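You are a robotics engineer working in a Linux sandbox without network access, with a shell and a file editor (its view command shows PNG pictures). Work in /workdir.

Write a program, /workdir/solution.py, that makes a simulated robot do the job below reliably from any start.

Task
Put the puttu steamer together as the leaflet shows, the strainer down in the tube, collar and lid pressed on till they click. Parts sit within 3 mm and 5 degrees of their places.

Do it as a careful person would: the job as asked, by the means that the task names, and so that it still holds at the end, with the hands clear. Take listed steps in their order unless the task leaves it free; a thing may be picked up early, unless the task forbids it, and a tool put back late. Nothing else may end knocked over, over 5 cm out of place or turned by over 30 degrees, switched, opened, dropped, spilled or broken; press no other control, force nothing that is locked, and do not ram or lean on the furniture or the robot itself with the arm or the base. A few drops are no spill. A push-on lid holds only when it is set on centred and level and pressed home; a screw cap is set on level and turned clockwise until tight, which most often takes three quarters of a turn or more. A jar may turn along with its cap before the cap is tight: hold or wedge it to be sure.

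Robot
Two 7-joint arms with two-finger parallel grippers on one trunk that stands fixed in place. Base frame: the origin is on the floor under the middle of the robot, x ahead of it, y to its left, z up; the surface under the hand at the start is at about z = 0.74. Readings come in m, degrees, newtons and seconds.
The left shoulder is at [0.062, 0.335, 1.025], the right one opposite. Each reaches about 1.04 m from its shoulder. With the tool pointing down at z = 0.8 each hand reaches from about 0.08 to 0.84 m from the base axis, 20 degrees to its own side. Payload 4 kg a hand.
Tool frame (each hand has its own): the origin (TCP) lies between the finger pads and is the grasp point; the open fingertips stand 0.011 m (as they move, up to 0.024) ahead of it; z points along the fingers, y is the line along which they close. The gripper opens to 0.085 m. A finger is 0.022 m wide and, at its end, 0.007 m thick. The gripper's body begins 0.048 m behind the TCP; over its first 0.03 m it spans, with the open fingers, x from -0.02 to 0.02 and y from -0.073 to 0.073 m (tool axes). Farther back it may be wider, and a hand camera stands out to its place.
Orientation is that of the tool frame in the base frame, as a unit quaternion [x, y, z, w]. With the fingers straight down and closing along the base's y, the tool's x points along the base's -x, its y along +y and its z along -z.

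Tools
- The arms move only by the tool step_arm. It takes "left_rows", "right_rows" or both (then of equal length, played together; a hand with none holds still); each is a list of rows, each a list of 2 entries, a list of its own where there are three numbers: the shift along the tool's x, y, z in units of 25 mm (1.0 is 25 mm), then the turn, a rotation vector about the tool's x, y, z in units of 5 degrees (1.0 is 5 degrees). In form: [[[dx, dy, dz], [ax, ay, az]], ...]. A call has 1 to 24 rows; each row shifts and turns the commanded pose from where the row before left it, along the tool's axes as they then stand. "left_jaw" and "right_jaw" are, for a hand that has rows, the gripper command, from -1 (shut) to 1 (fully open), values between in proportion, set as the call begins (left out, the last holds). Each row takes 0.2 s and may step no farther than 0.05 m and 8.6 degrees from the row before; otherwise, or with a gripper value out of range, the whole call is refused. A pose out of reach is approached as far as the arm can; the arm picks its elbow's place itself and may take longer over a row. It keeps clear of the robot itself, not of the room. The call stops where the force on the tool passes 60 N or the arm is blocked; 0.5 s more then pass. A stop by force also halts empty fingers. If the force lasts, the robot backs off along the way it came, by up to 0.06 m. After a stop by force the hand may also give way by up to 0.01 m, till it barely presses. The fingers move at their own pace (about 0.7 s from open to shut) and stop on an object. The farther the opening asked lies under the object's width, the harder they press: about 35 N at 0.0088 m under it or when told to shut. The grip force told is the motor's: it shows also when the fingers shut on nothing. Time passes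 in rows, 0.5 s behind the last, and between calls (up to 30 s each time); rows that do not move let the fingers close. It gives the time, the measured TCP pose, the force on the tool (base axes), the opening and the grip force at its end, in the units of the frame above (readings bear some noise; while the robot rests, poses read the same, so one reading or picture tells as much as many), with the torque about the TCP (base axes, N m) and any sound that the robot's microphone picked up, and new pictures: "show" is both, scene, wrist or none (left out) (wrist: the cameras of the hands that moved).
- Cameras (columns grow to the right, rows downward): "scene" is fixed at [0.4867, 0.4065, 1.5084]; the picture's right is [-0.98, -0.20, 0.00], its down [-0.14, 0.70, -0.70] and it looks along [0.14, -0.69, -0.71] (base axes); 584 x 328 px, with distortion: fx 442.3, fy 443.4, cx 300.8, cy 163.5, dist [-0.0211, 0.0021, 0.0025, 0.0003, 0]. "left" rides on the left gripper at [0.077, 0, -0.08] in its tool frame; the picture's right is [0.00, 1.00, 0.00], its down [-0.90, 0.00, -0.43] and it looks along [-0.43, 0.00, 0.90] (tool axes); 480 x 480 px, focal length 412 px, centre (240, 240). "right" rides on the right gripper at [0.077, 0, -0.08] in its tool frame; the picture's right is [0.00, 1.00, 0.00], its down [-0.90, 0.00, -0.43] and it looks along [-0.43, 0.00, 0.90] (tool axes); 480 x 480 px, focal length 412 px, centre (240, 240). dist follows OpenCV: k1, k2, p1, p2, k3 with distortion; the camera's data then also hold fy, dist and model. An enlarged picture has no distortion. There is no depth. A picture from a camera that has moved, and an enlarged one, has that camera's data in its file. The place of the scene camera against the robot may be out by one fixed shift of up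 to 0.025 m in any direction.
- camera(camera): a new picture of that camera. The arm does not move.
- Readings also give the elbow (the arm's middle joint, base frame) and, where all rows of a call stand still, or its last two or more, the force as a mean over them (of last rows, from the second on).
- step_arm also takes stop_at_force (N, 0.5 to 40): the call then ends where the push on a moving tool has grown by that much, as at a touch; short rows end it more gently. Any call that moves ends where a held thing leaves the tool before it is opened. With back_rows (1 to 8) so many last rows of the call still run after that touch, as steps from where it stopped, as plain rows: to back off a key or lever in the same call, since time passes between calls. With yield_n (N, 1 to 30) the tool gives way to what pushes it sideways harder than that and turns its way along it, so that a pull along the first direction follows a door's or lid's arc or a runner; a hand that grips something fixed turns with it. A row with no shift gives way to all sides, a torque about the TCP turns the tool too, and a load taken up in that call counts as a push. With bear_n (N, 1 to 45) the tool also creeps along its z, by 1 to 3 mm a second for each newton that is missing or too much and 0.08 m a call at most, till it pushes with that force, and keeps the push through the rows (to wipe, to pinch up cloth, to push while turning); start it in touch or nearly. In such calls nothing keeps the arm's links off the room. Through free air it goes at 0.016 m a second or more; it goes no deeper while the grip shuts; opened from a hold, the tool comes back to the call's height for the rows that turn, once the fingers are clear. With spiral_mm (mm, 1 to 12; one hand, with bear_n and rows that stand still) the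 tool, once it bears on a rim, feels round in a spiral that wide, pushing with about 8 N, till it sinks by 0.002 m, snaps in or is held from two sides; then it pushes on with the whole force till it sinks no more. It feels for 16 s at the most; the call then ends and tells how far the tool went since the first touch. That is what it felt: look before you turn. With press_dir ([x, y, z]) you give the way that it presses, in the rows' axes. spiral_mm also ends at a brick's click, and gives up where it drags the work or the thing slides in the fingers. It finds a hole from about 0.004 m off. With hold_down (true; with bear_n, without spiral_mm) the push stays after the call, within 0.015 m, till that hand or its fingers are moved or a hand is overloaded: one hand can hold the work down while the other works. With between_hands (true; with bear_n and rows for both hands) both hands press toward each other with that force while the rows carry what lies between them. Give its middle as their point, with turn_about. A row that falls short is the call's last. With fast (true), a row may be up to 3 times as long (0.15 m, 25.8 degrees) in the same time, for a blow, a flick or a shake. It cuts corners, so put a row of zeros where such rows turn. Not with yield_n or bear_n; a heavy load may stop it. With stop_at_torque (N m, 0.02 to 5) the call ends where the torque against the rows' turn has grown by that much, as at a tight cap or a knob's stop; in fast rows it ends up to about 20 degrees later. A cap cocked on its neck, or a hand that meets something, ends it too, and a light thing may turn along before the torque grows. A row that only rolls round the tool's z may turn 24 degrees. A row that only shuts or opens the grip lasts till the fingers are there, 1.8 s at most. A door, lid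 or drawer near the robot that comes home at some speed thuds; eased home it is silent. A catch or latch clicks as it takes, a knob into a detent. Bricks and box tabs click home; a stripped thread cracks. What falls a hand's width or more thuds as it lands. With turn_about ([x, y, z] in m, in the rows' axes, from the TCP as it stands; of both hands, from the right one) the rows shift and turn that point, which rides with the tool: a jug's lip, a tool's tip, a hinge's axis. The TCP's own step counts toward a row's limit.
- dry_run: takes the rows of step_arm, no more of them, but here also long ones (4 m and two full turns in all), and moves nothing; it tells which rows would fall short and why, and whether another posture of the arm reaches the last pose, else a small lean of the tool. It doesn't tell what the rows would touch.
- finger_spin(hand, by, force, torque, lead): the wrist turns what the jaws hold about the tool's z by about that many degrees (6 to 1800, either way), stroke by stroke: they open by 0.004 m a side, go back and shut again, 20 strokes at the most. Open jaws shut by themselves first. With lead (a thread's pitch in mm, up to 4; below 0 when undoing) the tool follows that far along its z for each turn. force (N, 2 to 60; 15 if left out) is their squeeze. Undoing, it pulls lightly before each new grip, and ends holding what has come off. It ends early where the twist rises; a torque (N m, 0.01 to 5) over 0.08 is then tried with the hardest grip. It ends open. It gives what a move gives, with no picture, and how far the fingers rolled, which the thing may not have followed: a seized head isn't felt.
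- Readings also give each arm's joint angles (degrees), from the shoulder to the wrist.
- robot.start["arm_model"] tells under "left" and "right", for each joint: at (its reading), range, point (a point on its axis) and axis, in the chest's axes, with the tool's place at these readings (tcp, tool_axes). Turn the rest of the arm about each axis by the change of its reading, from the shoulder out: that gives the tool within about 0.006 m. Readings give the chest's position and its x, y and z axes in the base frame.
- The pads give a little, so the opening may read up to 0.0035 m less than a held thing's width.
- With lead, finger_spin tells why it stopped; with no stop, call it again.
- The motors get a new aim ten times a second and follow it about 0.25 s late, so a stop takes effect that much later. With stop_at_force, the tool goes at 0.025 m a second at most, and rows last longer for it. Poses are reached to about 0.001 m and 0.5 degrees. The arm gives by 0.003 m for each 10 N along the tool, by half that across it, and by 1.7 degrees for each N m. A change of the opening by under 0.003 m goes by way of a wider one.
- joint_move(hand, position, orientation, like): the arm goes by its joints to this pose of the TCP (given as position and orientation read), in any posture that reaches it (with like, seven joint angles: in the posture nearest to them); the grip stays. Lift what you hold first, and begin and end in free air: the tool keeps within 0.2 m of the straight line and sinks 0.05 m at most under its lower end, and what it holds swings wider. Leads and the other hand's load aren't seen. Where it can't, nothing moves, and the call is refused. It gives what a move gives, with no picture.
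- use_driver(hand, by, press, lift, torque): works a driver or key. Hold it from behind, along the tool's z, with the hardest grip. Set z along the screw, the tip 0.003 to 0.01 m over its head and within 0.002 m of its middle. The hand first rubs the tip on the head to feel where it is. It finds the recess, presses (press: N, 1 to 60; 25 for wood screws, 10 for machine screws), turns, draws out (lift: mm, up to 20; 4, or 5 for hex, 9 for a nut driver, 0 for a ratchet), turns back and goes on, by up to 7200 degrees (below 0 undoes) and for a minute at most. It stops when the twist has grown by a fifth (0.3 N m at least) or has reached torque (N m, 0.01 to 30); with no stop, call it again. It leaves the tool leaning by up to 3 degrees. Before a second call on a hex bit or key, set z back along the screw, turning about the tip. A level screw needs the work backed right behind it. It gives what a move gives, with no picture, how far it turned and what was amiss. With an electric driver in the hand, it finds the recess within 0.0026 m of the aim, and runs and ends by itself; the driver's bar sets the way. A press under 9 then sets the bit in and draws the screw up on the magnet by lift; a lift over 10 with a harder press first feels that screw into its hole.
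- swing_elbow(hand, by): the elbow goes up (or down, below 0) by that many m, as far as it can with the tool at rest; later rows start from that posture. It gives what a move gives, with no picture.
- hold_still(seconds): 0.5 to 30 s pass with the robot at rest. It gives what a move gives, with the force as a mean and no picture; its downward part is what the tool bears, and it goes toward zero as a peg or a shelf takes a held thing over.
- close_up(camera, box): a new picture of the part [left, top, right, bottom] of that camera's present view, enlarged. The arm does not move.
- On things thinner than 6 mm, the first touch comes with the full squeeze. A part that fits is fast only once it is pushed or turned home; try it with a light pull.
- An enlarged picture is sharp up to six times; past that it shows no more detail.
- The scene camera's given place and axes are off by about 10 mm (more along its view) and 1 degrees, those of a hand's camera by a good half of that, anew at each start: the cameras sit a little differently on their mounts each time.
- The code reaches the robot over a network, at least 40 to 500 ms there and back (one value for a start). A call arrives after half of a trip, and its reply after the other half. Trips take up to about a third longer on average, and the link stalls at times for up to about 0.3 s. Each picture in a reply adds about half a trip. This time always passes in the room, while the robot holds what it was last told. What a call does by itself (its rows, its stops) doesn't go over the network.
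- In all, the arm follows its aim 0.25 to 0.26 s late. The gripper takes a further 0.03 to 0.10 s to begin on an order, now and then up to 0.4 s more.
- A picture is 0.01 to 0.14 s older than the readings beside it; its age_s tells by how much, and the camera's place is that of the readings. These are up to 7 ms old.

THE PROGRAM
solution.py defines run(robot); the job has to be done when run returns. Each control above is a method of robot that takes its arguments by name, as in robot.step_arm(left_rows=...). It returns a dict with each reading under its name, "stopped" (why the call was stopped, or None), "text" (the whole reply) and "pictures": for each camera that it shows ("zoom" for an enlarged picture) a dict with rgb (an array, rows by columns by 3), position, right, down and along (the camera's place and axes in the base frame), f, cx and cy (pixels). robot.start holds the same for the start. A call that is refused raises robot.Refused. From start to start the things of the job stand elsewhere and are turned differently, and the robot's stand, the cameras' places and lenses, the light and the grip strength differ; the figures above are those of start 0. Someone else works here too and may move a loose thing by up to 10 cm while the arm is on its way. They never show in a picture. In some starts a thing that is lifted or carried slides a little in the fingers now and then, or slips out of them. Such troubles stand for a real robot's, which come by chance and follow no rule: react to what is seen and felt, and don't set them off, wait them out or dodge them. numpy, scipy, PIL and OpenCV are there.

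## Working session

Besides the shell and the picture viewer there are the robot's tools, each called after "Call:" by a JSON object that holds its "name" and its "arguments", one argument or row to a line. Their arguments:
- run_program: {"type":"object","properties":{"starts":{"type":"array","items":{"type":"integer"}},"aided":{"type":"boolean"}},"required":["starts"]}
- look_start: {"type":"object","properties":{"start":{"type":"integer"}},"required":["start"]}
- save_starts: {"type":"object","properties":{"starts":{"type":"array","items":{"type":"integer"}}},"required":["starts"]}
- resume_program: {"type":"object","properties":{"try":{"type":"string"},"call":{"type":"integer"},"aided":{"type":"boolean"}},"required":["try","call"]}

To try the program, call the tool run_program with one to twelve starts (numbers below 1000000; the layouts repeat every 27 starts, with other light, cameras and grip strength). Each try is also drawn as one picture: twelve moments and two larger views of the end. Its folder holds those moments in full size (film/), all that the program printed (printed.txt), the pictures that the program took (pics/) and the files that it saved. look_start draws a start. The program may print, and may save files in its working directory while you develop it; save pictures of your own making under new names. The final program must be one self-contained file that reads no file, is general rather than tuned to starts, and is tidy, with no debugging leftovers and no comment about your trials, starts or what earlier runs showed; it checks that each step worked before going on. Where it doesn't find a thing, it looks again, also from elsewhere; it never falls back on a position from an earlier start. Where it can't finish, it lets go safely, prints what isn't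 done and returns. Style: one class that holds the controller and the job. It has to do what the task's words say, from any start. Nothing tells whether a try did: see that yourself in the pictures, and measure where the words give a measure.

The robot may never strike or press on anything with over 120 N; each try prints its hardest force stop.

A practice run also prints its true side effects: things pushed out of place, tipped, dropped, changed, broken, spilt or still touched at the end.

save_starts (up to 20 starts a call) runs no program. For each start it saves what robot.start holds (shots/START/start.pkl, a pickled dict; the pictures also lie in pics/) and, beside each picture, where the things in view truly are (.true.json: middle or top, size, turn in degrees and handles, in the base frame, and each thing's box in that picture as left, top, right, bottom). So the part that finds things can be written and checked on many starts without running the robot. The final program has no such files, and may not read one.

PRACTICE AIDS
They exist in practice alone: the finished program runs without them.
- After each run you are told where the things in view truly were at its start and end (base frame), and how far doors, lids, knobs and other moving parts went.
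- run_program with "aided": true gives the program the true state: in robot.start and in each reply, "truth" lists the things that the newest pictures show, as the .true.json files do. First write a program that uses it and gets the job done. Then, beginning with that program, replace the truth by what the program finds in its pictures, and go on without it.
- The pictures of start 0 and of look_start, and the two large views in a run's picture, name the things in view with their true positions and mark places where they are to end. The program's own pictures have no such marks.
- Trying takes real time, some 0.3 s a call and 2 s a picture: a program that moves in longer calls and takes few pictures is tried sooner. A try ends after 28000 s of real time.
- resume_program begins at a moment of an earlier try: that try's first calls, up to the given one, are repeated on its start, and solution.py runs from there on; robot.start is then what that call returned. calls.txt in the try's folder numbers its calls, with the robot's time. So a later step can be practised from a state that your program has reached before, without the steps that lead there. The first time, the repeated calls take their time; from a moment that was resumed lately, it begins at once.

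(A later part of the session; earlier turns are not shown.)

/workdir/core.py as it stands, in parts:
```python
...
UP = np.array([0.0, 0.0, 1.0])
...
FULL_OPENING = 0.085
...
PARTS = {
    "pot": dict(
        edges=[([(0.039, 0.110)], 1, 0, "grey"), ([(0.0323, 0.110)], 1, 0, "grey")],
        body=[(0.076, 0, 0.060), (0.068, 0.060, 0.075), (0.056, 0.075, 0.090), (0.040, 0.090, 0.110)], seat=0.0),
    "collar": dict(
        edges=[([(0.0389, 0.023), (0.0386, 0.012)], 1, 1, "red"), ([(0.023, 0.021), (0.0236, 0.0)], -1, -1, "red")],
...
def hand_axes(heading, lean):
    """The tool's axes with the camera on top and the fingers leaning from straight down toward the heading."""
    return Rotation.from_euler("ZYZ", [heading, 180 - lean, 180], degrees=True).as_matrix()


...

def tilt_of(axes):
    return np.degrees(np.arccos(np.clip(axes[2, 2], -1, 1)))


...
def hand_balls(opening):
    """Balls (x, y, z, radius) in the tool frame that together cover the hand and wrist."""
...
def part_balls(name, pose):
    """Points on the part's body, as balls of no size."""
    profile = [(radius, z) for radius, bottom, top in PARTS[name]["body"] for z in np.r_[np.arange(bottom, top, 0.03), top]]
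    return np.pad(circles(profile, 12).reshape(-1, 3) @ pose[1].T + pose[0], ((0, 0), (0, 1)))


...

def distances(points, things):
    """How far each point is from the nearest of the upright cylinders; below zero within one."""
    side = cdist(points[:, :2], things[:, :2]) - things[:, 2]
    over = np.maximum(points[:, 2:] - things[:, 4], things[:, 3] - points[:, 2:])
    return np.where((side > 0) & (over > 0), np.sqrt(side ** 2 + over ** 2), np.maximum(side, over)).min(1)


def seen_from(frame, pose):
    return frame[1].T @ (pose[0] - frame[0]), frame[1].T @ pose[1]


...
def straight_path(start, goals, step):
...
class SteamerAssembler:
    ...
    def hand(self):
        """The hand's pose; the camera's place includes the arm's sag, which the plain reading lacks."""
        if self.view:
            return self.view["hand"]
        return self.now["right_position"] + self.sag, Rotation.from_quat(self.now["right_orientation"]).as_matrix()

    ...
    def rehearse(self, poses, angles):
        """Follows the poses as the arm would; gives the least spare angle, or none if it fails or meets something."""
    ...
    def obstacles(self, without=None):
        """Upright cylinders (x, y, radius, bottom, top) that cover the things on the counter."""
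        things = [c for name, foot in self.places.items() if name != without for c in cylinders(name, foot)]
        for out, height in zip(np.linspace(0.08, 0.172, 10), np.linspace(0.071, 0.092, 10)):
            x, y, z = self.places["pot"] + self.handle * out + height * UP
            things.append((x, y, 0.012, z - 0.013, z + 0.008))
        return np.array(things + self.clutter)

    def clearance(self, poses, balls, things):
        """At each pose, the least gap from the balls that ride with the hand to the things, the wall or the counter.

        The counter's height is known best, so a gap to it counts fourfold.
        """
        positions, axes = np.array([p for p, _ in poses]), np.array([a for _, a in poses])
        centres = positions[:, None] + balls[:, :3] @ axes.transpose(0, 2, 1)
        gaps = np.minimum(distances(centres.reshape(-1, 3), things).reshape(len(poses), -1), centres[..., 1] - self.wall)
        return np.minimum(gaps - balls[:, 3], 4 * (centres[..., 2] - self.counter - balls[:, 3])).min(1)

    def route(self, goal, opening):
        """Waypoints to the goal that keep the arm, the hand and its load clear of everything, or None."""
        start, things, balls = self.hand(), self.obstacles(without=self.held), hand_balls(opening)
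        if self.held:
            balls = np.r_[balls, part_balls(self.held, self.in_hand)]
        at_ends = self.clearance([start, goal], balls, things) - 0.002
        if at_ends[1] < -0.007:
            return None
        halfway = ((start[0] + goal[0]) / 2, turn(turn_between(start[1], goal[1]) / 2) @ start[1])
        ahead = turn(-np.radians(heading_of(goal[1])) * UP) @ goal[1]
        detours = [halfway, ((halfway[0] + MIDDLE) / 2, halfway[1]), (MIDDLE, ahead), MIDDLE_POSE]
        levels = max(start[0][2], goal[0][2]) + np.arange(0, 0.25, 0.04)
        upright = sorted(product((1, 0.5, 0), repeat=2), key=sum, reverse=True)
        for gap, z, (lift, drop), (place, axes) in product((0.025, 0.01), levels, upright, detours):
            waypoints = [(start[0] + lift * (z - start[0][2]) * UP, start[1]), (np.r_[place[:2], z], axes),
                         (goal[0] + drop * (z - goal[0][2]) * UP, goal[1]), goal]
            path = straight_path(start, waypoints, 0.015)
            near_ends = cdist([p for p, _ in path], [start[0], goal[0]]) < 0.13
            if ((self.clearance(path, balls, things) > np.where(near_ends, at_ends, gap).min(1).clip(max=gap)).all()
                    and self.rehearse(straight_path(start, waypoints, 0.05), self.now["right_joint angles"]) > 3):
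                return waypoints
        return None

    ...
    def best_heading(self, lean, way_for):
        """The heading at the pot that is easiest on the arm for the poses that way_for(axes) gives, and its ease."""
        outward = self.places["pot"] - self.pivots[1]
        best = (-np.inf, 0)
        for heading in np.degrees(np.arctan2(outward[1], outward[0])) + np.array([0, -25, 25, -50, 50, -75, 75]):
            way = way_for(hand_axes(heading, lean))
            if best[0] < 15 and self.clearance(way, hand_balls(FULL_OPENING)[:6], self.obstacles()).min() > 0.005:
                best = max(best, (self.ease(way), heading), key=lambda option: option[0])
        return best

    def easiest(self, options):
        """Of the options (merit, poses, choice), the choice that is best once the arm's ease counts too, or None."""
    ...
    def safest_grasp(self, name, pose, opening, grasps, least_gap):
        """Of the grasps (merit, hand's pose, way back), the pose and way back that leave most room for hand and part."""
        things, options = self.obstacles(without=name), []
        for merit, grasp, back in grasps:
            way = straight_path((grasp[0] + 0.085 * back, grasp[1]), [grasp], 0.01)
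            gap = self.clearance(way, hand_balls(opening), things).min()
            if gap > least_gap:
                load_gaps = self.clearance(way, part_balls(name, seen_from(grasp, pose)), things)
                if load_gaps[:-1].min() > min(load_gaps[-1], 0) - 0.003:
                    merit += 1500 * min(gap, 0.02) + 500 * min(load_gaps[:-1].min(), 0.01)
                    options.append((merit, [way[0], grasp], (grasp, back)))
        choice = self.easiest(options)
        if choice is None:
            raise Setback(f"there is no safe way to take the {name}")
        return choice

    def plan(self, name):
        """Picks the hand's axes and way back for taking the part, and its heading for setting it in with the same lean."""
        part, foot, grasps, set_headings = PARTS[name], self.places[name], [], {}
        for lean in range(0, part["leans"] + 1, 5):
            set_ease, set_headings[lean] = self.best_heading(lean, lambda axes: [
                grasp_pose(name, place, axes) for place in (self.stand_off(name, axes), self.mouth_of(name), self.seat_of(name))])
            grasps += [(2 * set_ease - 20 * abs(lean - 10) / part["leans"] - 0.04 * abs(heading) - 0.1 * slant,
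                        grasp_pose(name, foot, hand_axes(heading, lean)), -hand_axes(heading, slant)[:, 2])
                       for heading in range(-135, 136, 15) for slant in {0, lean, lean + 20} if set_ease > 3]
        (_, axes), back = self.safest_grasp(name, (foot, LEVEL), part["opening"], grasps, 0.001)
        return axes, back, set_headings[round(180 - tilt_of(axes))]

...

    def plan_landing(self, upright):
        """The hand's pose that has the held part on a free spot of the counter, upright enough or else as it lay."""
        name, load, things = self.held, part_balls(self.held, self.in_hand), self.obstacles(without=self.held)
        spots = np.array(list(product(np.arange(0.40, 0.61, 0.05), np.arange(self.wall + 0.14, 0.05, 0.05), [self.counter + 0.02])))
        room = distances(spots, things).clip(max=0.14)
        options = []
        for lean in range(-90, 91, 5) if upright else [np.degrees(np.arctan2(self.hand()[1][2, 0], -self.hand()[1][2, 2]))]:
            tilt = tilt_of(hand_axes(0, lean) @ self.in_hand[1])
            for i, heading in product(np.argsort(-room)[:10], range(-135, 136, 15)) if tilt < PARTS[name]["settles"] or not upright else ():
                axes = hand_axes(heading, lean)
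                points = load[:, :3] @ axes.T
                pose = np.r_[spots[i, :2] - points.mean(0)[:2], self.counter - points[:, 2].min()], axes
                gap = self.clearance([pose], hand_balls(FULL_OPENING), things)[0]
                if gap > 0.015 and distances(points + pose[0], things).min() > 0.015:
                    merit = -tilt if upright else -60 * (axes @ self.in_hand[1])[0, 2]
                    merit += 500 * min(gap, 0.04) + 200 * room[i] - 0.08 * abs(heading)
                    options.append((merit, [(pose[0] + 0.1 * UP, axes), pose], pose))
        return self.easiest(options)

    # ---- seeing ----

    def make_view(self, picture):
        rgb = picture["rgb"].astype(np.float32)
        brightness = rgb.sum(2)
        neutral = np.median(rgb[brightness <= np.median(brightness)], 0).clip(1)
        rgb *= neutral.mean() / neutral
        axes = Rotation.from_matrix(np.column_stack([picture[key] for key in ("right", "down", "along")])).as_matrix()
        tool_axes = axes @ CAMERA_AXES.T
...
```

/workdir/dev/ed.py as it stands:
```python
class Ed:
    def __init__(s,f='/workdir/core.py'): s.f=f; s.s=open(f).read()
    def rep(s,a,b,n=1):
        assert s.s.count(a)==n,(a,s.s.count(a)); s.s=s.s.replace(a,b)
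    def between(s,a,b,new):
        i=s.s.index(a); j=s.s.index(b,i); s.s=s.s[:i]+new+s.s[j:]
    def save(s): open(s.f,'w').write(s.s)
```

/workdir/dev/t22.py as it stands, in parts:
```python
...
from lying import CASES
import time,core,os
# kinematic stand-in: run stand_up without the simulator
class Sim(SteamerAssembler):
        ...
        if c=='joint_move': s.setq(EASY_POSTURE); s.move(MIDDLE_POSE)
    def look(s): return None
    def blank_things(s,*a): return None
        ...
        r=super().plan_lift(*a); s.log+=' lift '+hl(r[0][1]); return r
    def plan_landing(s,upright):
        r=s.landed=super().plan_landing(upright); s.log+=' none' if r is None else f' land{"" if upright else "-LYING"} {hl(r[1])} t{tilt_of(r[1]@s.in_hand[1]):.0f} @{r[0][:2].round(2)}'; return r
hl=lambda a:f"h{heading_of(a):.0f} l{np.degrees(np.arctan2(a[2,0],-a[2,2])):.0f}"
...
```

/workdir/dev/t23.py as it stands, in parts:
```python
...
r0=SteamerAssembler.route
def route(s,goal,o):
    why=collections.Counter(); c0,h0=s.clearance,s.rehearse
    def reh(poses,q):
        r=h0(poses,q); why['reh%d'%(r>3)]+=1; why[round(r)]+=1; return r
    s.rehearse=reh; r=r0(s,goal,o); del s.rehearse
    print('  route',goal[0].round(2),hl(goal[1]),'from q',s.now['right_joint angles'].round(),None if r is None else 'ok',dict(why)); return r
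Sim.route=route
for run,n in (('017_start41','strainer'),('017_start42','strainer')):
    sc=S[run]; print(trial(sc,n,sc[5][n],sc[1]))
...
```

```bash
kill -- -$(cat /tmp/bash_jobs.1000/1dc5fcf9e51a/pid) 2>/dev/null; cd /workdir/dev; python3 - <<'EOT'
from ed import Ed
e=Ed()
e.between('''def distances(points''','''def seen_from''','''def distances(points, things, farthest=0.1):
    """How far each point is from the nearest of the upright cylinders; below zero within one."""
    low, high = points.min(0) - farthest, points.max(0) + farthest
    x, y, radius, _, top = things.T
    things = things[(top > low[2]) & (x + radius > low[0]) & (x - radius < high[0]) & (y + radius > low[1]) & (y - radius < high[1])]
    side = cdist(points[:, :2], things[:, :2]) - things[:, 2]
    over = np.maximum(points[:, 2:] - things[:, 4], things[:, 3] - points[:, 2:])
    return np.where((side > 0) & (over > 0), np.hypot(side, over), np.maximum(side, over)).min(1, initial=farthest)


''')
e.between('''    def clearance(self''','''    def route(''','''    def clearance(self, pose, balls, things):
        """The least gap from the balls, which ride with the hand in that pose, to the things, the wall or the counter.

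        The counter's height is known best, so a gap to it counts fourfold.
        """
        centres, radii = pose[0] + balls[:, :3] @ pose[1].T, balls[:, 3]
        gaps = np.minimum(distances(centres, things), centres[:, 1] - self.wall) - radii
        return min(gaps.min(), 4 * (centres[:, 2] - radii - self.counter).min())

''')
e.rep('''        at_ends = self.clearance([start, goal], balls, things) - 0.002
        if at_ends[1] < -0.007:''','''        ends = [(pose[0], self.clearance(pose, balls, things) - 0.002) for pose in (start, goal)]
        if ends[1][1] < -0.007:''')
e.between('''            path = straight_path(start, waypoints, 0.015)''','''                    and self.rehearse(straight''','''            if (all(self.clearance(pose, balls, things) > min([gap] + [least for end, least in ends if np.linalg.norm(pose[0] - end) < 0.13])
                    for pose in straight_path(start, waypoints, 0.015))
''')
e.rep('''self.clearance(way, hand_balls(FULL_OPENING)[:6], self.obstacles()).min() > 0.005''','''all(self.clearance(pose, hand_balls(FULL_OPENING)[:6], self.obstacles()) > 0.005 for pose in way)''')
e.between('''        things, options = self.obstacles(without=name), []
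        for merit, grasp''','''        choice = self.easiest(options)''','''        things, balls, options = self.obstacles(without=name), hand_balls(opening), []
        for merit, grasp, back in grasps:
            way = [(grasp[0] + out * back, grasp[1]) for out in np.linspace(0.085, 0, 10)]
            gap = min(self.clearance(at, balls, things) for at in way)
            if gap > least_gap:
                load = part_balls(name, seen_from(grasp, pose))
                *load_gaps, at_rest = (self.clearance(at, load, things) for at in way)
                if min(load_gaps) > min(at_rest, 0) - 0.003:
                    options.append((merit + 1500 * min(gap, 0.02) + 500 * min(load_gaps + [0.01]), [way[0], grasp], (grasp, back)))
''')
e.between('''    def plan_landing''','''    # ---- seeing''','''    def plan_landing(self, upright):
        """The hand's pose that has the held part on a free spot: upright enough, or else as it lay and handy to take again."""
        name, things = self.held, self.obstacles(without=self.held)
        load, balls = part_balls(name, self.in_hand)[:, :3], hand_balls(FULL_OPENING)
        spots = np.array(list(product(np.arange(0.40, 0.61, 0.05), np.arange(self.wall + 0.14, 0.08, 0.05), [self.counter + 0.02])))
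        room = distances(spots, things, 0.14)
        tilts = {lean: tilt_of(hand_axes(0, lean) @ self.in_hand[1]) for lean in range(-90, 91, 5)}
        leans = {lean: tilt for lean, tilt in tilts.items() if tilt < PARTS[name]["settles"]} if upright else {lean_of(self.hand()[1]): 0}
        options = []
        for lean, i, heading in product(leans, np.argsort(-room)[:15], range(-120, 121, 15)):
            axes = hand_axes(heading, lean)
            points, (x, y, _) = load @ axes.T, axes @ self.in_hand[1][:, 2]
            pose = np.r_[spots[i, :2] - points.mean(0)[:2], self.counter - points[:, 2].min()], axes
            next_grasp = [] if upright else [(pose[0] + 0.01 * UP, hand_axes(np.degrees(np.arctan2(-y, -x)), 50))]
            gap = min(self.clearance(at, balls, things) for at in [pose] + next_grasp)
            if gap > 0.01 and distances(points + pose[0], things).min() > 0.015:
                merit = 500 * min(gap, 0.04) + 200 * room[i] - leans[lean] - 0.15 * abs(heading)
                options.append((merit, [(pose[0] + 0.1 * UP, axes), pose] + next_grasp, pose))
        return self.easiest(options)

''')
e.rep('''def tilt_of(axes):''','''def lean_of(axes):
    return np.degrees(np.arctan2(axes[2, 0], -axes[2, 2]))


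def tilt_of(axes):''')
e.rep("set_headings[round(180 - tilt_of(axes))]","set_headings[round(lean_of(axes))]")
e.save()
e=Ed('t22.py')
e.rep('''    def look(s): return None''','''    def route(s,goal,o):
        why=collections.Counter(); h0=s.rehearse
        def reh(poses,q):
            r=h0(poses,q); why[round(r/5)*5]+=1; return r
        s.rehearse=reh; r=super().route(goal,o); del s.rehearse
        if r is None: s.log+=f" [NOROUTE to {goal[0].round(2)} {hl(goal[1])} from {s.hand()[0].round(2)} {hl(s.hand()[1])} q{s.now['right_joint angles'].round()} {dict(why)}]"
        return r
    def look(s): return None''')
e.rep("import time,core,os","import time,core,os,collections")
e.save()
EOT
export OMP_NUM_THREADS=1 OPENBLAS_NUM_THREADS=1; (timeout 500 python3 t22.py lid 1 14 > /tmp/a.txt) & (timeout 250 python3 t22.py; timeout 250 python3 t22.py strainer 1 6) > /tmp/b.txt; wait; cat /tmp/a.txt /tmp/b.txt
```

```text
False pot[ 0.58 -0.2 ] w-0.49 lid [ 0.76 -0.45] yaw341 t133 lift h116 l-15 none land-LYING h-30 l-15 t133 @[0.41 0.05] jo => yaw195 lift h15 l50 land h-15 l-45 t38 @[ 0.41 -0.35] [NOROUTE to [ 0.41 -0.35  0.81] h-15 l-45 from [0.4  0.05 0.84] h15 l50 q[  84.   41.   18.  128.  119.   33. -173.] {0: 197, -5: 16, -20: 10, -10: 18, -30: 12, -25: 9}] [NOROUTE to [ 0.5  -0.25  1.1 ] h0 l15 from [0.4  0.05 0.84] h15 l50 q[  84.   41.   18.  128.  119.   33. -173.] {0: 456, -5: 48}] sw [NOROUTE to [ 0.5  -0.25  1.1 ] h0 l15 from [0.4  0.05 0.84] h15 l50 q[  84.   41.   18.  128.  119.   33. -173.] {0: 456, -5: 48}] !the arm has no free way 82s
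True pot[ 0.6  -0.24] w-0.54 lid [ 0.5  -0.41] yaw298 t133 lift h-62 l-5 none land-LYING h45 l-5 t133 @[ 0.39 -0.26] jo => yaw45 lift h45 l-40 land h-15 l60 t33 @[0.39 0.05] jo 15s
True pot[ 0.58 -0.2 ] w-0.49 lid [ 0.6 -0.4] yaw284 t133 lift h104 l5 none land-LYING h0 l5 t133 @[0.41 0.05] jo => yaw180 lift h-0 l55 land h-15 l-45 t33 @[ 0.41 -0.35] jo 15s
True pot[ 0.68 -0.17] w-0.49 lid [ 0.56 -0.44] yaw145 t133 lift h-65 l60 land h-15 l-45 t38 @[ 0.41 -0.25] jo 5s
True pot[ 0.56 -0.16] w-0.49 lid [ 0.46 -0.4 ] yaw270 t133 lift h90 l0 none land-LYING h0 l-0 t133 @[0.41 0.  ] jo => yaw180 lift h0 l50 land h0 l-45 t38 @[ 0.41 -0.35] jo 14s
True pot[ 0.68 -0.17] w-0.49 lid [ 0.57 -0.17] yaw346 t133 lift h-14 l20 none land-LYING h-30 l20 t133 @[0.39 0.06] jo => yaw330 lift h-30 l-45 land h0 l60 t28 @[0.44 0.05] jo 11s
True pot[ 0.56 -0.16] w-0.49 lid [ 0.67 -0.31] yaw100 t133 lift h100 l10 none land-LYING h105 l10 t133 @[ 0.4  -0.01] jo => yaw105 lift h-75 l60 land h0 l-45 t28 @[ 0.41 -0.35] jo 16s
True pot[ 0.6  -0.18] w-0.49 lid [ 0.77 -0.33] yaw42 t133 lift h27 l20 none land-LYING h60 l20 t133 @[ 0.4  -0.06] jo => yaw75 lift h75 l-45 land h-15 l60 t28 @[0.39 0.01] jo 16s
True pot[ 0.6  -0.18] w-0.49 lid [ 0.4  -0.33] yaw165 t133 lift h-60 l60 land h0 l-45 t47 @[ 0.41 -0.34] jo 7s
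True pot[ 0.56 -0.18] w-0.49 lid [ 0.4  -0.29] yaw307 t133 lift h-53 l-30 land h-15 l60 t43 @[0.39 0.01] jo 5s
True pot[ 0.6  -0.18] w-0.49 lid [ 0.7  -0.43] yaw29 t133 lift h59 l-25 none land-LYING h45 l-25 t133 @[ 0.39 -0.1 ] jo => yaw15 lift h15 l-40 land h-15 l60 t33 @[0.39 0.01] jo 12s
True pot[ 0.56 -0.16] w-0.49 lid [ 0.72 -0.2 ] yaw170 t133 lift h-55 l60 land h0 l-45 t47 @[ 0.41 -0.34] jo 8s
True pot[ 0.56 -0.16] w-0.49 lid [ 0.71 -0.39] yaw77 t133 lift h122 l-30 none land-LYING h-30 l-30 t133 @[0.4  0.01] jo => yaw285 lift h-75 l-40 land h-15 l60 t33 @[0.39 0.01] jo 15s
False pot[ 0.58 -0.2 ] w-0.49 lid [ 0.71 -0.24] yaw238 t133 lift h28 l5 none land-LYING h-15 l5 t133 @[0.41 0.05] jo => yaw195 lift h15 l50 land h-15 l-45 t38 @[ 0.41 -0.35] [NOROUTE to [ 0.41 -0.35  0.81] h-15 l-45 from [0.4  0.05 0.84] h15 l50 q[  84.   41.   18.  128.  119.   33. -173.] {0: 197, -5: 16, -20: 10, -10: 18, -30: 12, -25: 9}] [NOROUTE to [ 0.5  -0.25  1.1 ] h0 l15 from [0.4  0.05 0.84] h15 l50 q[  84.   41.   18.  128.  119.   33. -173.] {0: 456, -5: 48}] sw [NOROUTE to [ 0.5  -0.25  1.1 ] h0 l15 from [0.4  0.05 0.84] h15 l50 q[  84.   41.   18.  128.  119.   33. -173.] {0: 456, -5: 48}] !the arm has no free way 78s
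0.8571428571428571
017_start41 False collar [ 0.62 -0.3 ] yaw0 t180 lift h-15 l60 land h0 l-45 t75 @[ 0.41 -0.25] [NOROUTE to [ 0.5  -0.25  1.1 ] h0 l15 from [ 0.41 -0.25  0.86] h0 l-45 q[  32.   60.   46.   79.  151. -103. -159.] {-15: 72, -5: 180, 0: 114, -25: 36, -30: 36, -10: 24, -40: 24, -50: 18}] sw [NOROUTE to [ 0.5  -0.25  1.1 ] h0 l15 from [ 0.41 -0.25  0.86] h0 l-45 q[  32.   60.   46.   79.  151. -103. -159.] {-15: 72, -5: 180, 0: 114, -25: 36, -30: 36, -10: 24, -40: 24, -50: 18}] !the arm has no free way 45s
017_start41 True tube [0.62 0.01] yaw191 t90 lift h11 l50 land h-30 l-40 t0 @[0.4  0.05] jo 4s
017_start41 True strainer [ 0.47 -0.17] yaw227 t99 lift h-133 l-35 land h0 l60 t4 @[0.44 0.05] jo 5s
017_start41 True lid [ 0.62 -0.38] yaw304 t133 lift h-56 l0 none land-LYING h0 l0 t133 @[ 0.39 -0.1 ] jo => yaw360 lift h-0 l-40 land h0 l60 t33 @[0.44 0.05] jo 10s
017_start42 True tube [0.64 0.02] yaw179 t90 lift h-1 l0 none land-LYING h0 l0 t90 @[0.39 0.  ] jo => yaw180 lift h-0 l45 land h-45 l-45 t0 @[0.4  0.05] jo 5s
017_start42 True strainer [0.41 0.04] yaw90 t99 lift h90 l-40 land h-15 l60 t1 @[0.39 0.01] jo 4s
017_start53 True tube [0.55 0.03] yaw157 t90 lift h-23 l60 land h0 l-30 t0 @[ 0.4  -0.35] jo 5s
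017_start29 True lid [ 0.64 -0.5 ] yaw39 t133 lift h69 l-35 land h-15 l60 t46 @[0.39 0.06] jo 5s
015_start9 True lid [ 0.54 -0.45] yaw109 t133 lift h94 l-40 land h-15 l60 t35 @[0.39 0.  ] jo 7s
015_start11 True strainer [0.64 0.06] yaw80 t99 lift h80 l10 none land-LYING h105 l10 t99 @[ 0.41 -0.03] jo => yaw105 lift h-75 l60 land h0 l-40 t1 @[ 0.41 -0.35] jo 14s
True pot[ 0.6  -0.24] w-0.54 strainer [ 0.5  -0.13] yaw298 t99 lift h-62 l10 none land-LYING h0 l10 t99 @[0.36 0.05] jo => yaw360 lift h-0 l-40 land h-15 l60 t1 @[0.39 0.05] jo 7s
True pot[ 0.56 -0.16] w-0.49 strainer [ 0.46 -0.13] yaw270 t99 lift h-90 l20 none land-LYING h-75 l20 t99 @[0.39 0.09] jo => yaw285 lift h-75 l-40 land h-15 l60 t1 @[0.39 0.01] jo 10s
True pot[ 0.68 -0.17] w-0.49 strainer [0.57 0.09] yaw346 t99 lift h-14 l-10 none land-LYING h0 l-10 t99 @[ 0.37 -0.25] jo => yaw360 lift h-0 l-40 land h0 l60 t1 @[0.44 0.05] jo 5s
True pot[ 0.56 -0.16] w-0.49 strainer [ 0.67 -0.04] yaw100 t99 lift h100 l-15 none land-LYING h0 l-15 t99 @[0.37 0.05] jo => yaw360 lift h-0 l-35 land h-15 l60 t4 @[0.39 0.01] jo 18s
True pot[ 0.6  -0.18] w-0.49 strainer [ 0.4  -0.06] yaw165 t99 lift h-15 l55 land h0 l-45 t1 @[ 0.41 -0.35] jo 3s
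True pot[ 0.56 -0.18] w-0.49 strainer [ 0.4  -0.02] yaw307 t99 lift h-53 l-30 land h-15 l65 t4 @[0.39 0.01] jo 4s
1.0
```

```bash
cd /workdir && ls && ls dev && wc -l core.py && sed -n 1,420p core.py
```

```text
__pycache__
core.py
dev
mk.sh
mkx.sh
pics
runs
shots
solution.py
start0
base.py
core_014.py
core_017.py
ed.py
exp1.py
exp2.py
exp3.py
exp4.py
exp5.py
handle.py
kin.py
lying.py
meas.py
mont.py
motion.py
off.py
ov.txt
ov0.png
ov1.png
ov2.png
overview.py
seg.sh
show.py
side.py
slides.py
sum.py
t1.py
t10.py
t11.py
t12.py
t13.py
t14.py
t15.py
t16.py
t17.py
t18.py
t19.py
t2.py
t20.py
t21.py
t22.py
t23.py
t3.py
t4.py
t5.py
t6.py
t7.py
t8.py
t9.py
tab.py
tail.py
v.png
vis.py
1187 core.py
"""Puts a puttu steamer together: collar on the pot, tube in the collar, strainer in the tube, lid on top.

The right arm works alone and is guided by its hand camera. All parts are round, so each is found by
fitting its circular edges. A pose is a pair (position, axes) in the base frame; a part's position is
the middle of its foot. Lengths are in metres.
"""
from itertools import product

import cv2
import numpy as np
from scipy.spatial.distance import cdist
from scipy.spatial.transform import Rotation

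UP = np.array([0.0, 0.0, 1.0])
LEVEL = np.eye(3)
STILL = [[0, 0, 0], [0, 0, 0]]
FULL_OPENING = 0.085
CAMERA_PLACE = np.array([0.077, 0.0, -0.08])
CAMERA_AXES = Rotation.from_euler("ZX", [90, -25.55], degrees=True).as_matrix()
MIDDLE = np.array([0.50, -0.25, 1.10])
MIDDLE_POSE = MIDDLE, Rotation.from_euler("ZYZ", [0, 165, 180], degrees=True).as_matrix()
EASY_POSTURE = [45, 10, 45, 90, -6, 68, 0]
LOOKOUTS = [((0.50, -0.28, 1.10), 0, 15), ((0.56, -0.08, 1.10), 50, 28),
            ((0.64, -0.30, 1.08), -45, 28), ((0.45, -0.15, 1.08), -80, 5)]
MORE_LOOKOUTS = [((0.42, -0.33, 1.10), -20, 8), ((0.44, -0.02, 1.10), 20, 15),
                 ((0.66, 0.08, 1.06), 30, 35), ((0.68, -0.14, 1.10), 0, 32), ((0.55, -0.36, 1.10), -30, 25)]

# edges: (profile as (radius, height) points, +1 outline or -1 hole, +1 brighter or -1 darker inside, channel)
# body: the cylinders (radius, bottom, top) that make up the part
# on, seat: what carries it and how high over the counter its foot then is
# width, tips, opening: how wide it is where the pads take it, the fingertips' height there and their opening before
# span: the opening that puts both fingertips on its top; leans: how far the hand may lean while it sets the part in
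# rests: (tilt, height of its middle) for each way that it can lie; settles: the tilt from which it falls back upright
# across: (width, heights along its axis, slant of the pads to that axis as a sine) for taking it when it lies
PARTS = {
    "pot": dict(
        edges=[([(0.039, 0.110)], 1, 0, "grey"), ([(0.0323, 0.110)], 1, 0, "grey")],
        body=[(0.076, 0, 0.060), (0.068, 0.060, 0.075), (0.056, 0.075, 0.090), (0.040, 0.090, 0.110)], seat=0.0),
    "collar": dict(
        edges=[([(0.0389, 0.023), (0.0386, 0.012)], 1, 1, "red"), ([(0.023, 0.021), (0.0236, 0.0)], -1, -1, "red")],
        body=[(0.032, 0, 0.012), (0.039, 0.012, 0.024)], on="pot", seat=0.098, clicks=True,
        width=0.078, tips=0.013, opening=0.085, span=0.055, leans=55,
        rests=[(90, 0.039), (180, 0.012)], settles=75, across=(0.078, [0.018], 0.05)),
    "tube": dict(
        edges=[([(0.029, 0.155)], 1, 1, "grey"), ([(0.0272, 0.155)], 1, -1, "grey")],
        body=[(0.023, 0, 0.018), (0.029, 0.018, 0.155)], on="collar", seat=0.1045, clicks=False,
        width=0.058, tips=0.128, opening=0.080, span=0.049, leans=45,
        rests=[(90, 0.029)], settles=4, across=(0.058, [0.135, 0.11, 0.085, 0.06, 0.035], 0.05)),
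    "strainer": dict(
        edges=[([(0.0252, 0.0026)], 1, 1, "grey"), ([(0.0068, 0.1196), (0.0068, 0.107)], 1, 0, "grey")],
        body=[(0.025, 0, 0.003), (0.0027, 0.003, 0.106), (0.007, 0.106, 0.122)], on="tube", seat=0.126, clicks=False,
        width=0.014, tips=0.108, opening=0.045, span=0.0, leans=20,
        rests=[(99, 0.016)], settles=8, across=(0.0054, [0.08, 0.06, 0.04, 0.025], 0.05)),
    "lid": dict(
        edges=[([(0.0302, 0.015), (0.0318, 0.001)], 1, 0, "grey"), ([(0.0112, 0.036), (0.0112, 0.027)], 1, -1, "grey")],
        body=[(0.0315, 0, 0.015), (0.011, 0.026, 0.039)], on="tube", seat=0.2455, clicks=True,
        width=0.022, tips=0.023, opening=0.050, span=0.0, leans=55,
        rests=[(133, 0.020)], settles=50, across=(0.062, [0.007], 1)),
}
STEPS = ["collar", "tube", "strainer", "lid"]
ATTEMPTS = 10


class Setback(Exception):
    """A step did not work and has to begin again."""


def turn(vector):
    return cv2.Rodrigues(np.asarray(vector, float))[0]


def turn_between(a, b):
    return Rotation.from_matrix(b @ a.T).as_rotvec()


def hand_axes(heading, lean):
    """The tool's axes with the camera on top and the fingers leaning from straight down toward the heading."""
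    return Rotation.from_euler("ZYZ", [heading, 180 - lean, 180], degrees=True).as_matrix()


def heading_of(axes):
    return np.degrees(np.arctan2(axes[0, 1], -axes[1, 1]))


def lean_of(axes):
    return np.degrees(np.arctan2(axes[2, 0], -axes[2, 2]))


def tilt_of(axes):
    return np.degrees(np.arccos(np.clip(axes[2, 2], -1, 1)))


def height_of(name):
    return PARTS[name]["body"][-1][2]


def fingertip(opening):
    """How far the fingertips stand ahead of the TCP."""
    return np.sqrt(0.057 ** 2 - max(opening / 2 - 0.005, 0) ** 2) - 0.033


def jaw_for(opening):
    return float(np.clip(2 * opening / FULL_OPENING - 1, -1, 1))


def hand_balls(opening):
    """Balls (x, y, z, radius) in the tool frame that together cover the hand and wrist."""
    balls = [(0, 0, -0.09, 0.044), (0, 0, -0.14, 0.047), (0, 0, -0.20, 0.048), (0, 0, -0.26, 0.048),
             (0.083, 0, -0.09, 0.022), (-0.045, 0, -0.095, 0.026)]
    for side in (-1, 1):
        balls += [(x, side * (opening / 2 + 0.004), fingertip(opening) - back, 0.0065)
                  for x in (-0.0055, 0.0055) for back in (0.0055, 0.018)]
        balls += [(0, side * (opening / 2 + 0.011), -0.025, 0.016), (0, side * (0.03 + opening / 4), -0.06, 0.023),
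                  (0.06, side * 0.025, -0.145, 0.028)]
    return np.array(balls)


def part_balls(name, pose):
    """Points on the part's body, as balls of no size."""
    profile = [(radius, z) for radius, bottom, top in PARTS[name]["body"] for z in np.r_[np.arange(bottom, top, 0.03), top]]
    return np.pad(circles(profile, 12).reshape(-1, 3) @ pose[1].T + pose[0], ((0, 0), (0, 1)))


def cylinders(name, foot):
    """The upright part as cylinders (x, y, radius, bottom, top)."""
    return [(foot[0], foot[1], radius, foot[2] + bottom, foot[2] + top) for radius, bottom, top in PARTS[name]["body"]]


def distances(points, things, farthest=0.1):
    """How far each point is from the nearest of the upright cylinders; below zero within one."""
    low, high = points.min(0) - farthest, points.max(0) + farthest
    x, y, radius, _, top = things.T
    things = things[(top > low[2]) & (x + radius > low[0]) & (x - radius < high[0]) & (y + radius > low[1]) & (y - radius < high[1])]
    side = cdist(points[:, :2], things[:, :2]) - things[:, 2]
    over = np.maximum(points[:, 2:] - things[:, 4], things[:, 3] - points[:, 2:])
    return np.where((side > 0) & (over > 0), np.hypot(side, over), np.maximum(side, over)).min(1, initial=farthest)


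def seen_from(frame, pose):
    return frame[1].T @ (pose[0] - frame[0]), frame[1].T @ pose[1]


def touch_pose(point, axes, opening):
    """The hand's pose that has the fingertips on the vertical through the point, their lower edge at its height."""
    return point + 0.011 * abs(axes[2, 0]) * UP - axes[:, 2] * fingertip(opening), axes


def pinch_pose(point, axes, width):
    """The hand's pose that has the pads on the vertical through the point, their lower edge at its height."""
    return touch_pose(point, axes, width)[0] + 0.008 * axes[:, 2] * (1, 1, 0), axes


def grasp_pose(name, foot, axes):
    return pinch_pose(foot + PARTS[name]["tips"] * UP, axes, PARTS[name]["width"])


def straight_path(start, goals, step):
    poses = [start]
    for position, axes in goals:
        p0, axes0 = poses[-1]
        spin = turn_between(axes0, axes)
        n = int(max(np.linalg.norm(position - p0) / step, np.degrees(np.linalg.norm(spin)) / 8)) + 1
        poses += [(p0 + (position - p0) * k / n, turn(spin * k / n) @ axes0) for k in range(1, n + 1)]
    return poses


def rows_along(poses):
    return [[(a0.T @ (p1 - p0) / 0.025).tolist(), (np.degrees(a0.T @ turn_between(a0, a1)) / 5).tolist()]
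            for (p0, a0), (p1, a1) in zip(poses, poses[1:])]


def project(view, points):
    x = (points - view["place"]) @ view["axes"]
    return view["centre"] + view["f"] * x[..., :2] / np.maximum(x[..., 2:], 1e-3)


def sample(image, pixels):
    at = pixels.reshape(len(pixels), -1, 2).astype(np.float32)
    values = cv2.remap(image, at, None, cv2.INTER_LINEAR, borderMode=cv2.BORDER_REPLICATE)
    return values.reshape(pixels.shape[:-1] + image.shape[2:])


def slope_across(image, pixels, direction):
    return (sample(image, pixels - 0.75 * direction) - sample(image, pixels + 0.75 * direction)) / 1.5


def edge_merit(image, pixels, normals, polarity):
    """Near 1 where an edge with that normal lies within a pixel, near 0 or below elsewhere."""
    normals = normals[..., None, :]
    line = pixels[..., None, :] + np.array([[-0.8], [0], [0.8]]) * normals
    across, along = slope_across(image, line, normals), slope_across(image, line, normals[..., ::-1] * (1, -1))
    if polarity:
        across = (across * polarity).clip(0)
    return ((across ** 2 - 2 * along ** 2) / (across ** 2 + along ** 2 + 4)).max(-1)


def blank_out(view, points):
    """Marks the picture as hidden behind the convex thing with these corners."""
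    hull = cv2.convexHull(project(view, points).clip(-5000, 5000).round().astype(np.int32))
    view["free"] = cv2.fillConvexPoly(view["free"].copy(), hull, 0)


def blank_part(view, name, pose):
    for radius, bottom, top in PARTS[name]["body"]:
        blank_out(view, circles([(radius + 0.003, bottom), (radius + 0.003, top)], 24).reshape(-1, 3) @ pose[1].T + pose[0])


def circles(profile, count):
    angle = np.linspace(0, 2 * np.pi, count, endpoint=False)
    return np.array([np.column_stack([r * np.cos(angle), r * np.sin(angle), np.full(count, z)]) for r, z in profile])


def outline(view, edge, pose):
    """The points of an edge in the part's frame, their pixels and their outward normals in the picture."""
    profile, side = edge[:2]
    local = circles(profile, int(np.clip(profile[0][0] * 3000, 32, 96)))
    pixels = project(view, local @ pose[1].T + pose[0])
    normals = (np.roll(pixels[0], -1, 0) - np.roll(pixels[0], 1, 0))[:, ::-1] * (1, -1)
    normals /= np.linalg.norm(normals, axis=1, keepdims=True).clip(1e-9)
    normals *= np.sign(((pixels[0] - pixels[0].mean(0)) * normals).sum())
    outermost = np.argmax(side * (pixels * normals).sum(2), 0), np.arange(len(normals))
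    return local[outermost], pixels[outermost], normals


def trace(view, name, pose, reach):
    """Looks for the part's edges within reach pixels of where the pose puts them."""
    found = []
    for edge in PARTS[name]["edges"]:
        local, pixels, normals = outline(view, edge, pose)
        shifts = np.arange(-reach - 0.5, reach + 0.51, 0.5)
        slope = slope_across(view[edge[3]], pixels[:, None] + shifts[:, None] * normals[:, None], normals[:, None])
        slope = slope * edge[2] if edge[2] else abs(slope)
        left, mid, right = slope[:, :-2], slope[:, 1:-1], slope[:, 2:]
        merit = np.sqrt(mid.clip(0)) * (1 - 0.6 * (shifts[1:-1] / (reach + 0.5)) ** 2)
        merit *= (mid >= left) & (mid > right) & (mid > 1.5)
        best = np.arange(len(pixels)), merit.argmax(1)
        shift = shifts[1:-1][best[1]] + 0.25 * (left - right)[best] / np.minimum((left - 2 * mid + right)[best], -1e-6)
        good = (merit[best] > 0) & (sample(view["free"], pixels) > 0)
        found.append((local[good], (pixels + shift[:, None] * normals)[good], normals[good]))
    return [np.concatenate(column) for column in zip(*found)]


def misfit(view, traced, pose):
    """The traced edges' distances from the model in pixels, their change per shift of a point, and the points."""
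    local, pixels, normals = traced
    points = local @ pose[1].T + pose[0]
    x = (points - view["place"]) @ view["axes"]
    change = np.column_stack([normals, -(normals * x[:, :2]).sum(1) / x[:, 2]]) * view["f"] / x[:, 2:]
    return ((pixels - project(view, points)) * normals).sum(1), change @ view["axes"].T, points


def fit(view, name, pose, off=0.004, rise=0.001, tilt=1e-4):
    """Fits the part to the picture; off, rise and tilt are how far its place, height and axis may be wrong."""
    prior = 1 / np.array([0.02, 0.02, rise, tilt, tilt, 1e-4]) ** 2
    pivot = PARTS[name]["edges"][0][0][0][1] * UP
    widest = max(off * view["f"] / np.linalg.norm(pose[0] + pivot - view["place"]), 5)
    moved = np.zeros(6)
    for reach in np.round(2 * np.maximum(widest * 0.65 ** np.arange(np.log(widest) / 0.43 + 1), 1.5)) / 2:
        traced = trace(view, name, pose, reach)
        for _ in range(3):
            distance, change, points = misfit(view, traced, pose)
            centre = pose[0] + pose[1] @ pivot
            jacobian = np.c_[change, np.cross(points - centre, change)]
            weighted = jacobian.T / (1 + (distance / (0.35 * reach)) ** 2) ** 2
            step = np.linalg.solve(weighted @ jacobian + np.diag(prior), weighted @ distance - prior * moved)
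            moved += step
            axes = turn(step[3:]) @ pose[1]
            pose = (centre + step[:3] - axes @ pivot, axes)
    merits, shown = [], []
    for edge in PARTS[name]["edges"]:
        _, pixels, normals = outline(view, edge, pose)
        seen = sample(view["free"], pixels) > 0
        merits.append(edge_merit(view[edge[3]], pixels, normals, edge[2])[seen].mean() if seen.sum() > 5 else 0.0)
        shown.append(seen.mean())
    return dict(name=name, view=view, pose=pose, traced=traced, merits=np.array(merits), shown=np.array(shown))


def ring_places(view, name, level, near, within, count):
    """The likeliest places of the upright part whose foot is at the given level, from its widest edges."""
    edges = PARTS[name]["edges"]
    radius, height = np.mean(edges[0][0], 0)
    radii = [radius] + [e[0][0][0] for e in edges[1:] if abs(e[0][0][1] - height) < 0.005]
    cell = max((view["place"][2] - level - height) / view["f"], 0.0005)
    span = int((within + radius) / cell) + 6
    to_world = np.array([[cell, 0, near[0] - span * cell], [0, cell, near[1] - span * cell], [0, 0, level + height]])
    lens = np.array([[view["f"], 0, view["centre"][0]], [0, view["f"], view["centre"][1]], [0, 0, 1]])
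    warp = lens @ view["axes"].T @ (to_world - np.outer(view["place"], UP))
    flat, free = (cv2.warpPerspective(image, warp, (2 * span + 1,) * 2, flags=cv2.INTER_LINEAR | cv2.WARP_INVERSE_MAP)
                  for image in (view[edges[0][3]], view["free"]))
    flat, free = cv2.GaussianBlur(flat, (0, 0), 0.6), cv2.erode(free, None).astype(np.float32)
    gx, gy = cv2.Sobel(flat, -1, 1, 0) / 8, cv2.Sobel(flat, -1, 0, 1) / 8
    weight = free / (gx ** 2 + gy ** 2 + 4)
    k = np.arange(-int(radius / cell) - 4, int(radius / cell) + 5)
    offset = k + 1j * k[:, None]
    ring = sum(np.exp(-0.5 * (abs(offset) - r / cell) ** 2) for r in radii)
    doubled = ring * np.exp(2j * np.angle(offset))
    cosine, sine, cover = (cv2.filter2D(field, -1, kernel.astype(np.float32), borderType=cv2.BORDER_CONSTANT) for field, kernel in
                           [((gx ** 2 - gy ** 2) * weight, doubled.real), (2 * gx * gy * weight, doubled.imag), (free, ring)])
    score = (cosine + sine) / np.maximum(cover, 0.6 * ring.sum())
    score *= cv2.circle(np.zeros_like(score), (span, span), int(within / cell), 1, -1)
    places = []
    for _ in range(count):
        _, best, _, spot = cv2.minMaxLoc(score)
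        if best > 0.25:
            places.append(to_world @ (*spot, 1) - height * UP)
        cv2.circle(score, spot, int(0.006 / cell), 0, -1)
    return places


def is_steel(found):
    view, (foot, axes) = found["view"], found["pose"]
    radius, height = PARTS[found["name"]]["edges"][0][0][0]
    pixels = project(view, circles([(0.9 * radius, height)], 48)[0] @ axes.T + foot)
    red, _, blue = sample(view["rgb"], pixels).T
    return np.median((red - blue) / (red + 10)) < 0.3


def sightings(view, name, level, near, within, count=4):
    """The fits of the upright part that the picture bears out, the best first."""
    places = ring_places(view, name, level, near, within, count) + [np.r_[near[:2], level]]
    fits = [fit(view, name, (place, LEVEL), off=0.003) for place in places]
    fits = [f for f in fits if f["merits"][0] > 0.55 and f["merits"][1] > 0.4 and f["shown"].min() > 0.45
            and (name == "collar" or is_steel(f))]
    return sorted(fits, key=lambda f: -f["merits"].sum())


def edge_field(view, name, blur):
    """At each pixel the direction of the edges round it, as a vector of twice their angle, and the pixel's weight."""
    image = view[PARTS[name]["edges"][0][3]]
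    gx, gy = cv2.Sobel(image, -1, 1, 0) / 8, cv2.Sobel(image, -1, 0, 1) / 8
    field = np.dstack([gy ** 2 - gx ** 2, -2 * gx * gy]) * (view["free"] / (gx ** 2 + gy ** 2 + 9))[..., None]
    weight = np.maximum(view["free"], np.pad(np.full(np.subtract(image.shape, 8), 0.3), 4))
    return np.dstack([cv2.GaussianBlur(field, (0, 0), blur) * view["free"][..., None], weight]).astype(np.float32)


def wire_frame(name, gap):
    """Rows (point, direction, end that must face the camera) along the part's flanks and rims, seen from its +y."""
    rows = []
    for radius, bottom, top in PARTS[name]["body"]:
        rows += [(x, 0, z, 0, 0, 1, 0) for x in (-radius, radius) for z in np.arange(bottom + gap / 2, top, gap)]
        rows += [(x, y, z, -y, x, 0, end * (y < 0)) for z, end in ((bottom, -1), (top, 1))
                 for x, y, _ in circles([(radius, 0)], int(6.3 * radius / gap) + 1)[0]]
    return (np.array(rows) - (0, 0, height_of(name) / 2, 0, 0, 0, 0)).astype(np.float32)


def wire_match(view, field, name, wire, states):
    """For each state (middle, yaw, tilt) of the part, the share of its wire frame that lies on edges, and that is in view."""
    yaw, tilt = states[:, 3:].T
    middle = ((states[:, :3] - view["place"]) @ view["axes"]).astype(np.float32)
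    axis = (np.column_stack([np.sin(tilt) * np.cos(yaw), np.sin(tilt) * np.sin(yaw), np.cos(tilt)]) @ view["axes"]).astype(np.float32)
    side = np.cross(axis, middle)
    side /= np.linalg.norm(side, axis=1, keepdims=True).clip(1e-6)
    frame = np.stack([side, np.cross(axis, side), axis], 2)
    points, along = frame @ wire[:, :3].T + middle[..., None], frame @ wire[:, 3:6].T
    rays = points[:, :2] / points[:, 2:].clip(1e-3)
    dx, dy = (along[:, :2] - rays * along[:, 2:]).transpose(1, 0, 2)
    cosine, sine, weight = sample(field, view["centre"] + view["f"] * rays.transpose(0, 2, 1)).transpose(2, 0, 1)
    match = (cosine * (dx ** 2 - dy ** 2) + sine * 2 * dx * dy) / (dx ** 2 + dy ** 2 + 1e-12)
    _, sight_y, sight_z = np.einsum("nij,ni->jn", frame, -middle)[..., None]
    radius, bottom, top = max(PARTS[name]["body"])
    to_widest = (wire[:, 2].clip(bottom - height_of(name) / 2, top - height_of(name) / 2) - wire[:, 2]) / (sight_z + 1e-9)
    hidden = (to_widest > 1e-4) & (np.hypot(wire[:, 0], wire[:, 1] + to_widest * sight_y) < radius)
    visible = (wire[:, 6] * sight_z >= 0) & ~hidden
    return (np.array([match, weight]) * visible).sum(2) / visible.sum(1)


def best_state(views, name, states):
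    """Refines the likeliest of the part's states, coarse to fine; gives the best and its merit."""
    nudges = np.array(list(product((0, -0.01, 0.01), (0, -0.01, 0.01), [0], (0, -0.21, 0.21), [0])))
    for size, keep in ((1, 500), (0.5, 200), (0.25, 40), (0.12, 20), (0.06, 1)):
        fields = [edge_field(view, name, max(4 * size, 0.7)) for view in views]
        wire = wire_frame(name, 0.012 if size > 0.4 else 0.005)
        tries = states[:, None] + size * nudges[:1 if len(states) > 500 else None]
        match, shown = np.hstack([sum(wire_match(view, field, name, wire, batch) for view, field in zip(views, fields))
                                  for batch in np.array_split(tries.reshape(-1, 5), tries.size // 20000 + 1)])
        merits = (match / np.maximum(shown, min(1.5, 0.6 * len(views)))).reshape(len(states), -1)
        best = np.argsort(-merits.max(1))[:keep]
        states = tries[best, merits[best].argmax(1)]
    return states[0], merits.max()


def pose_of(name, state):
    axes = Rotation.from_euler("ZY", state[3:]).as_matrix()
    return state[:3] - axes[:, 2] * height_of(name) / 2, axes


def stands_out(view):
    """Where the picture is much brighter or more coloured than the counter."""
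    bright, dull = cv2.blur(view["rgb"].max(2), (3, 3)), cv2.blur(view["rgb"].min(2), (3, 3))
    return ((bright > 1.8 * np.percentile(bright, 35)) | (bright - dull > 0.25 * (bright + 10))).astype(np.uint8)


class SteamerAssembler:
    def __init__(self, robot):
        self.robot = robot
        self.now = robot.start
        model = robot.start["arm_model"]["right"]
        chest, chest_axes = np.array(robot.start["chest position"]), np.array(robot.start["chest axes"])
        self.model_angles, self.limits = np.array(model["at"]), np.array(model["range"])
        self.pivots, self.hinges = np.array(model["point"]) @ chest_axes + chest, np.array(model["axis"]) @ chest_axes
        self.model_pose = (np.array(model["tcp"]) @ chest_axes + chest,
                           Rotation.from_matrix((np.array(model["tool_axes"]) @ chest_axes).T).as_matrix())
        self.mount_error = np.zeros(6)
        self.sag = np.zeros(3)
        self.counter = 0.74
        self.wall = self.pivots[1, 1] - 0.165
        self.handle = None
        self.view = None
        self.places = {}
        self.sighted = {}
        self.sighted_before = []
        self.clutter = []
        self.held = None
        self.grip_width = 0
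        self.in_hand = None
        self.clicks = 0
        self.done = []

    # ---- moving ----
```

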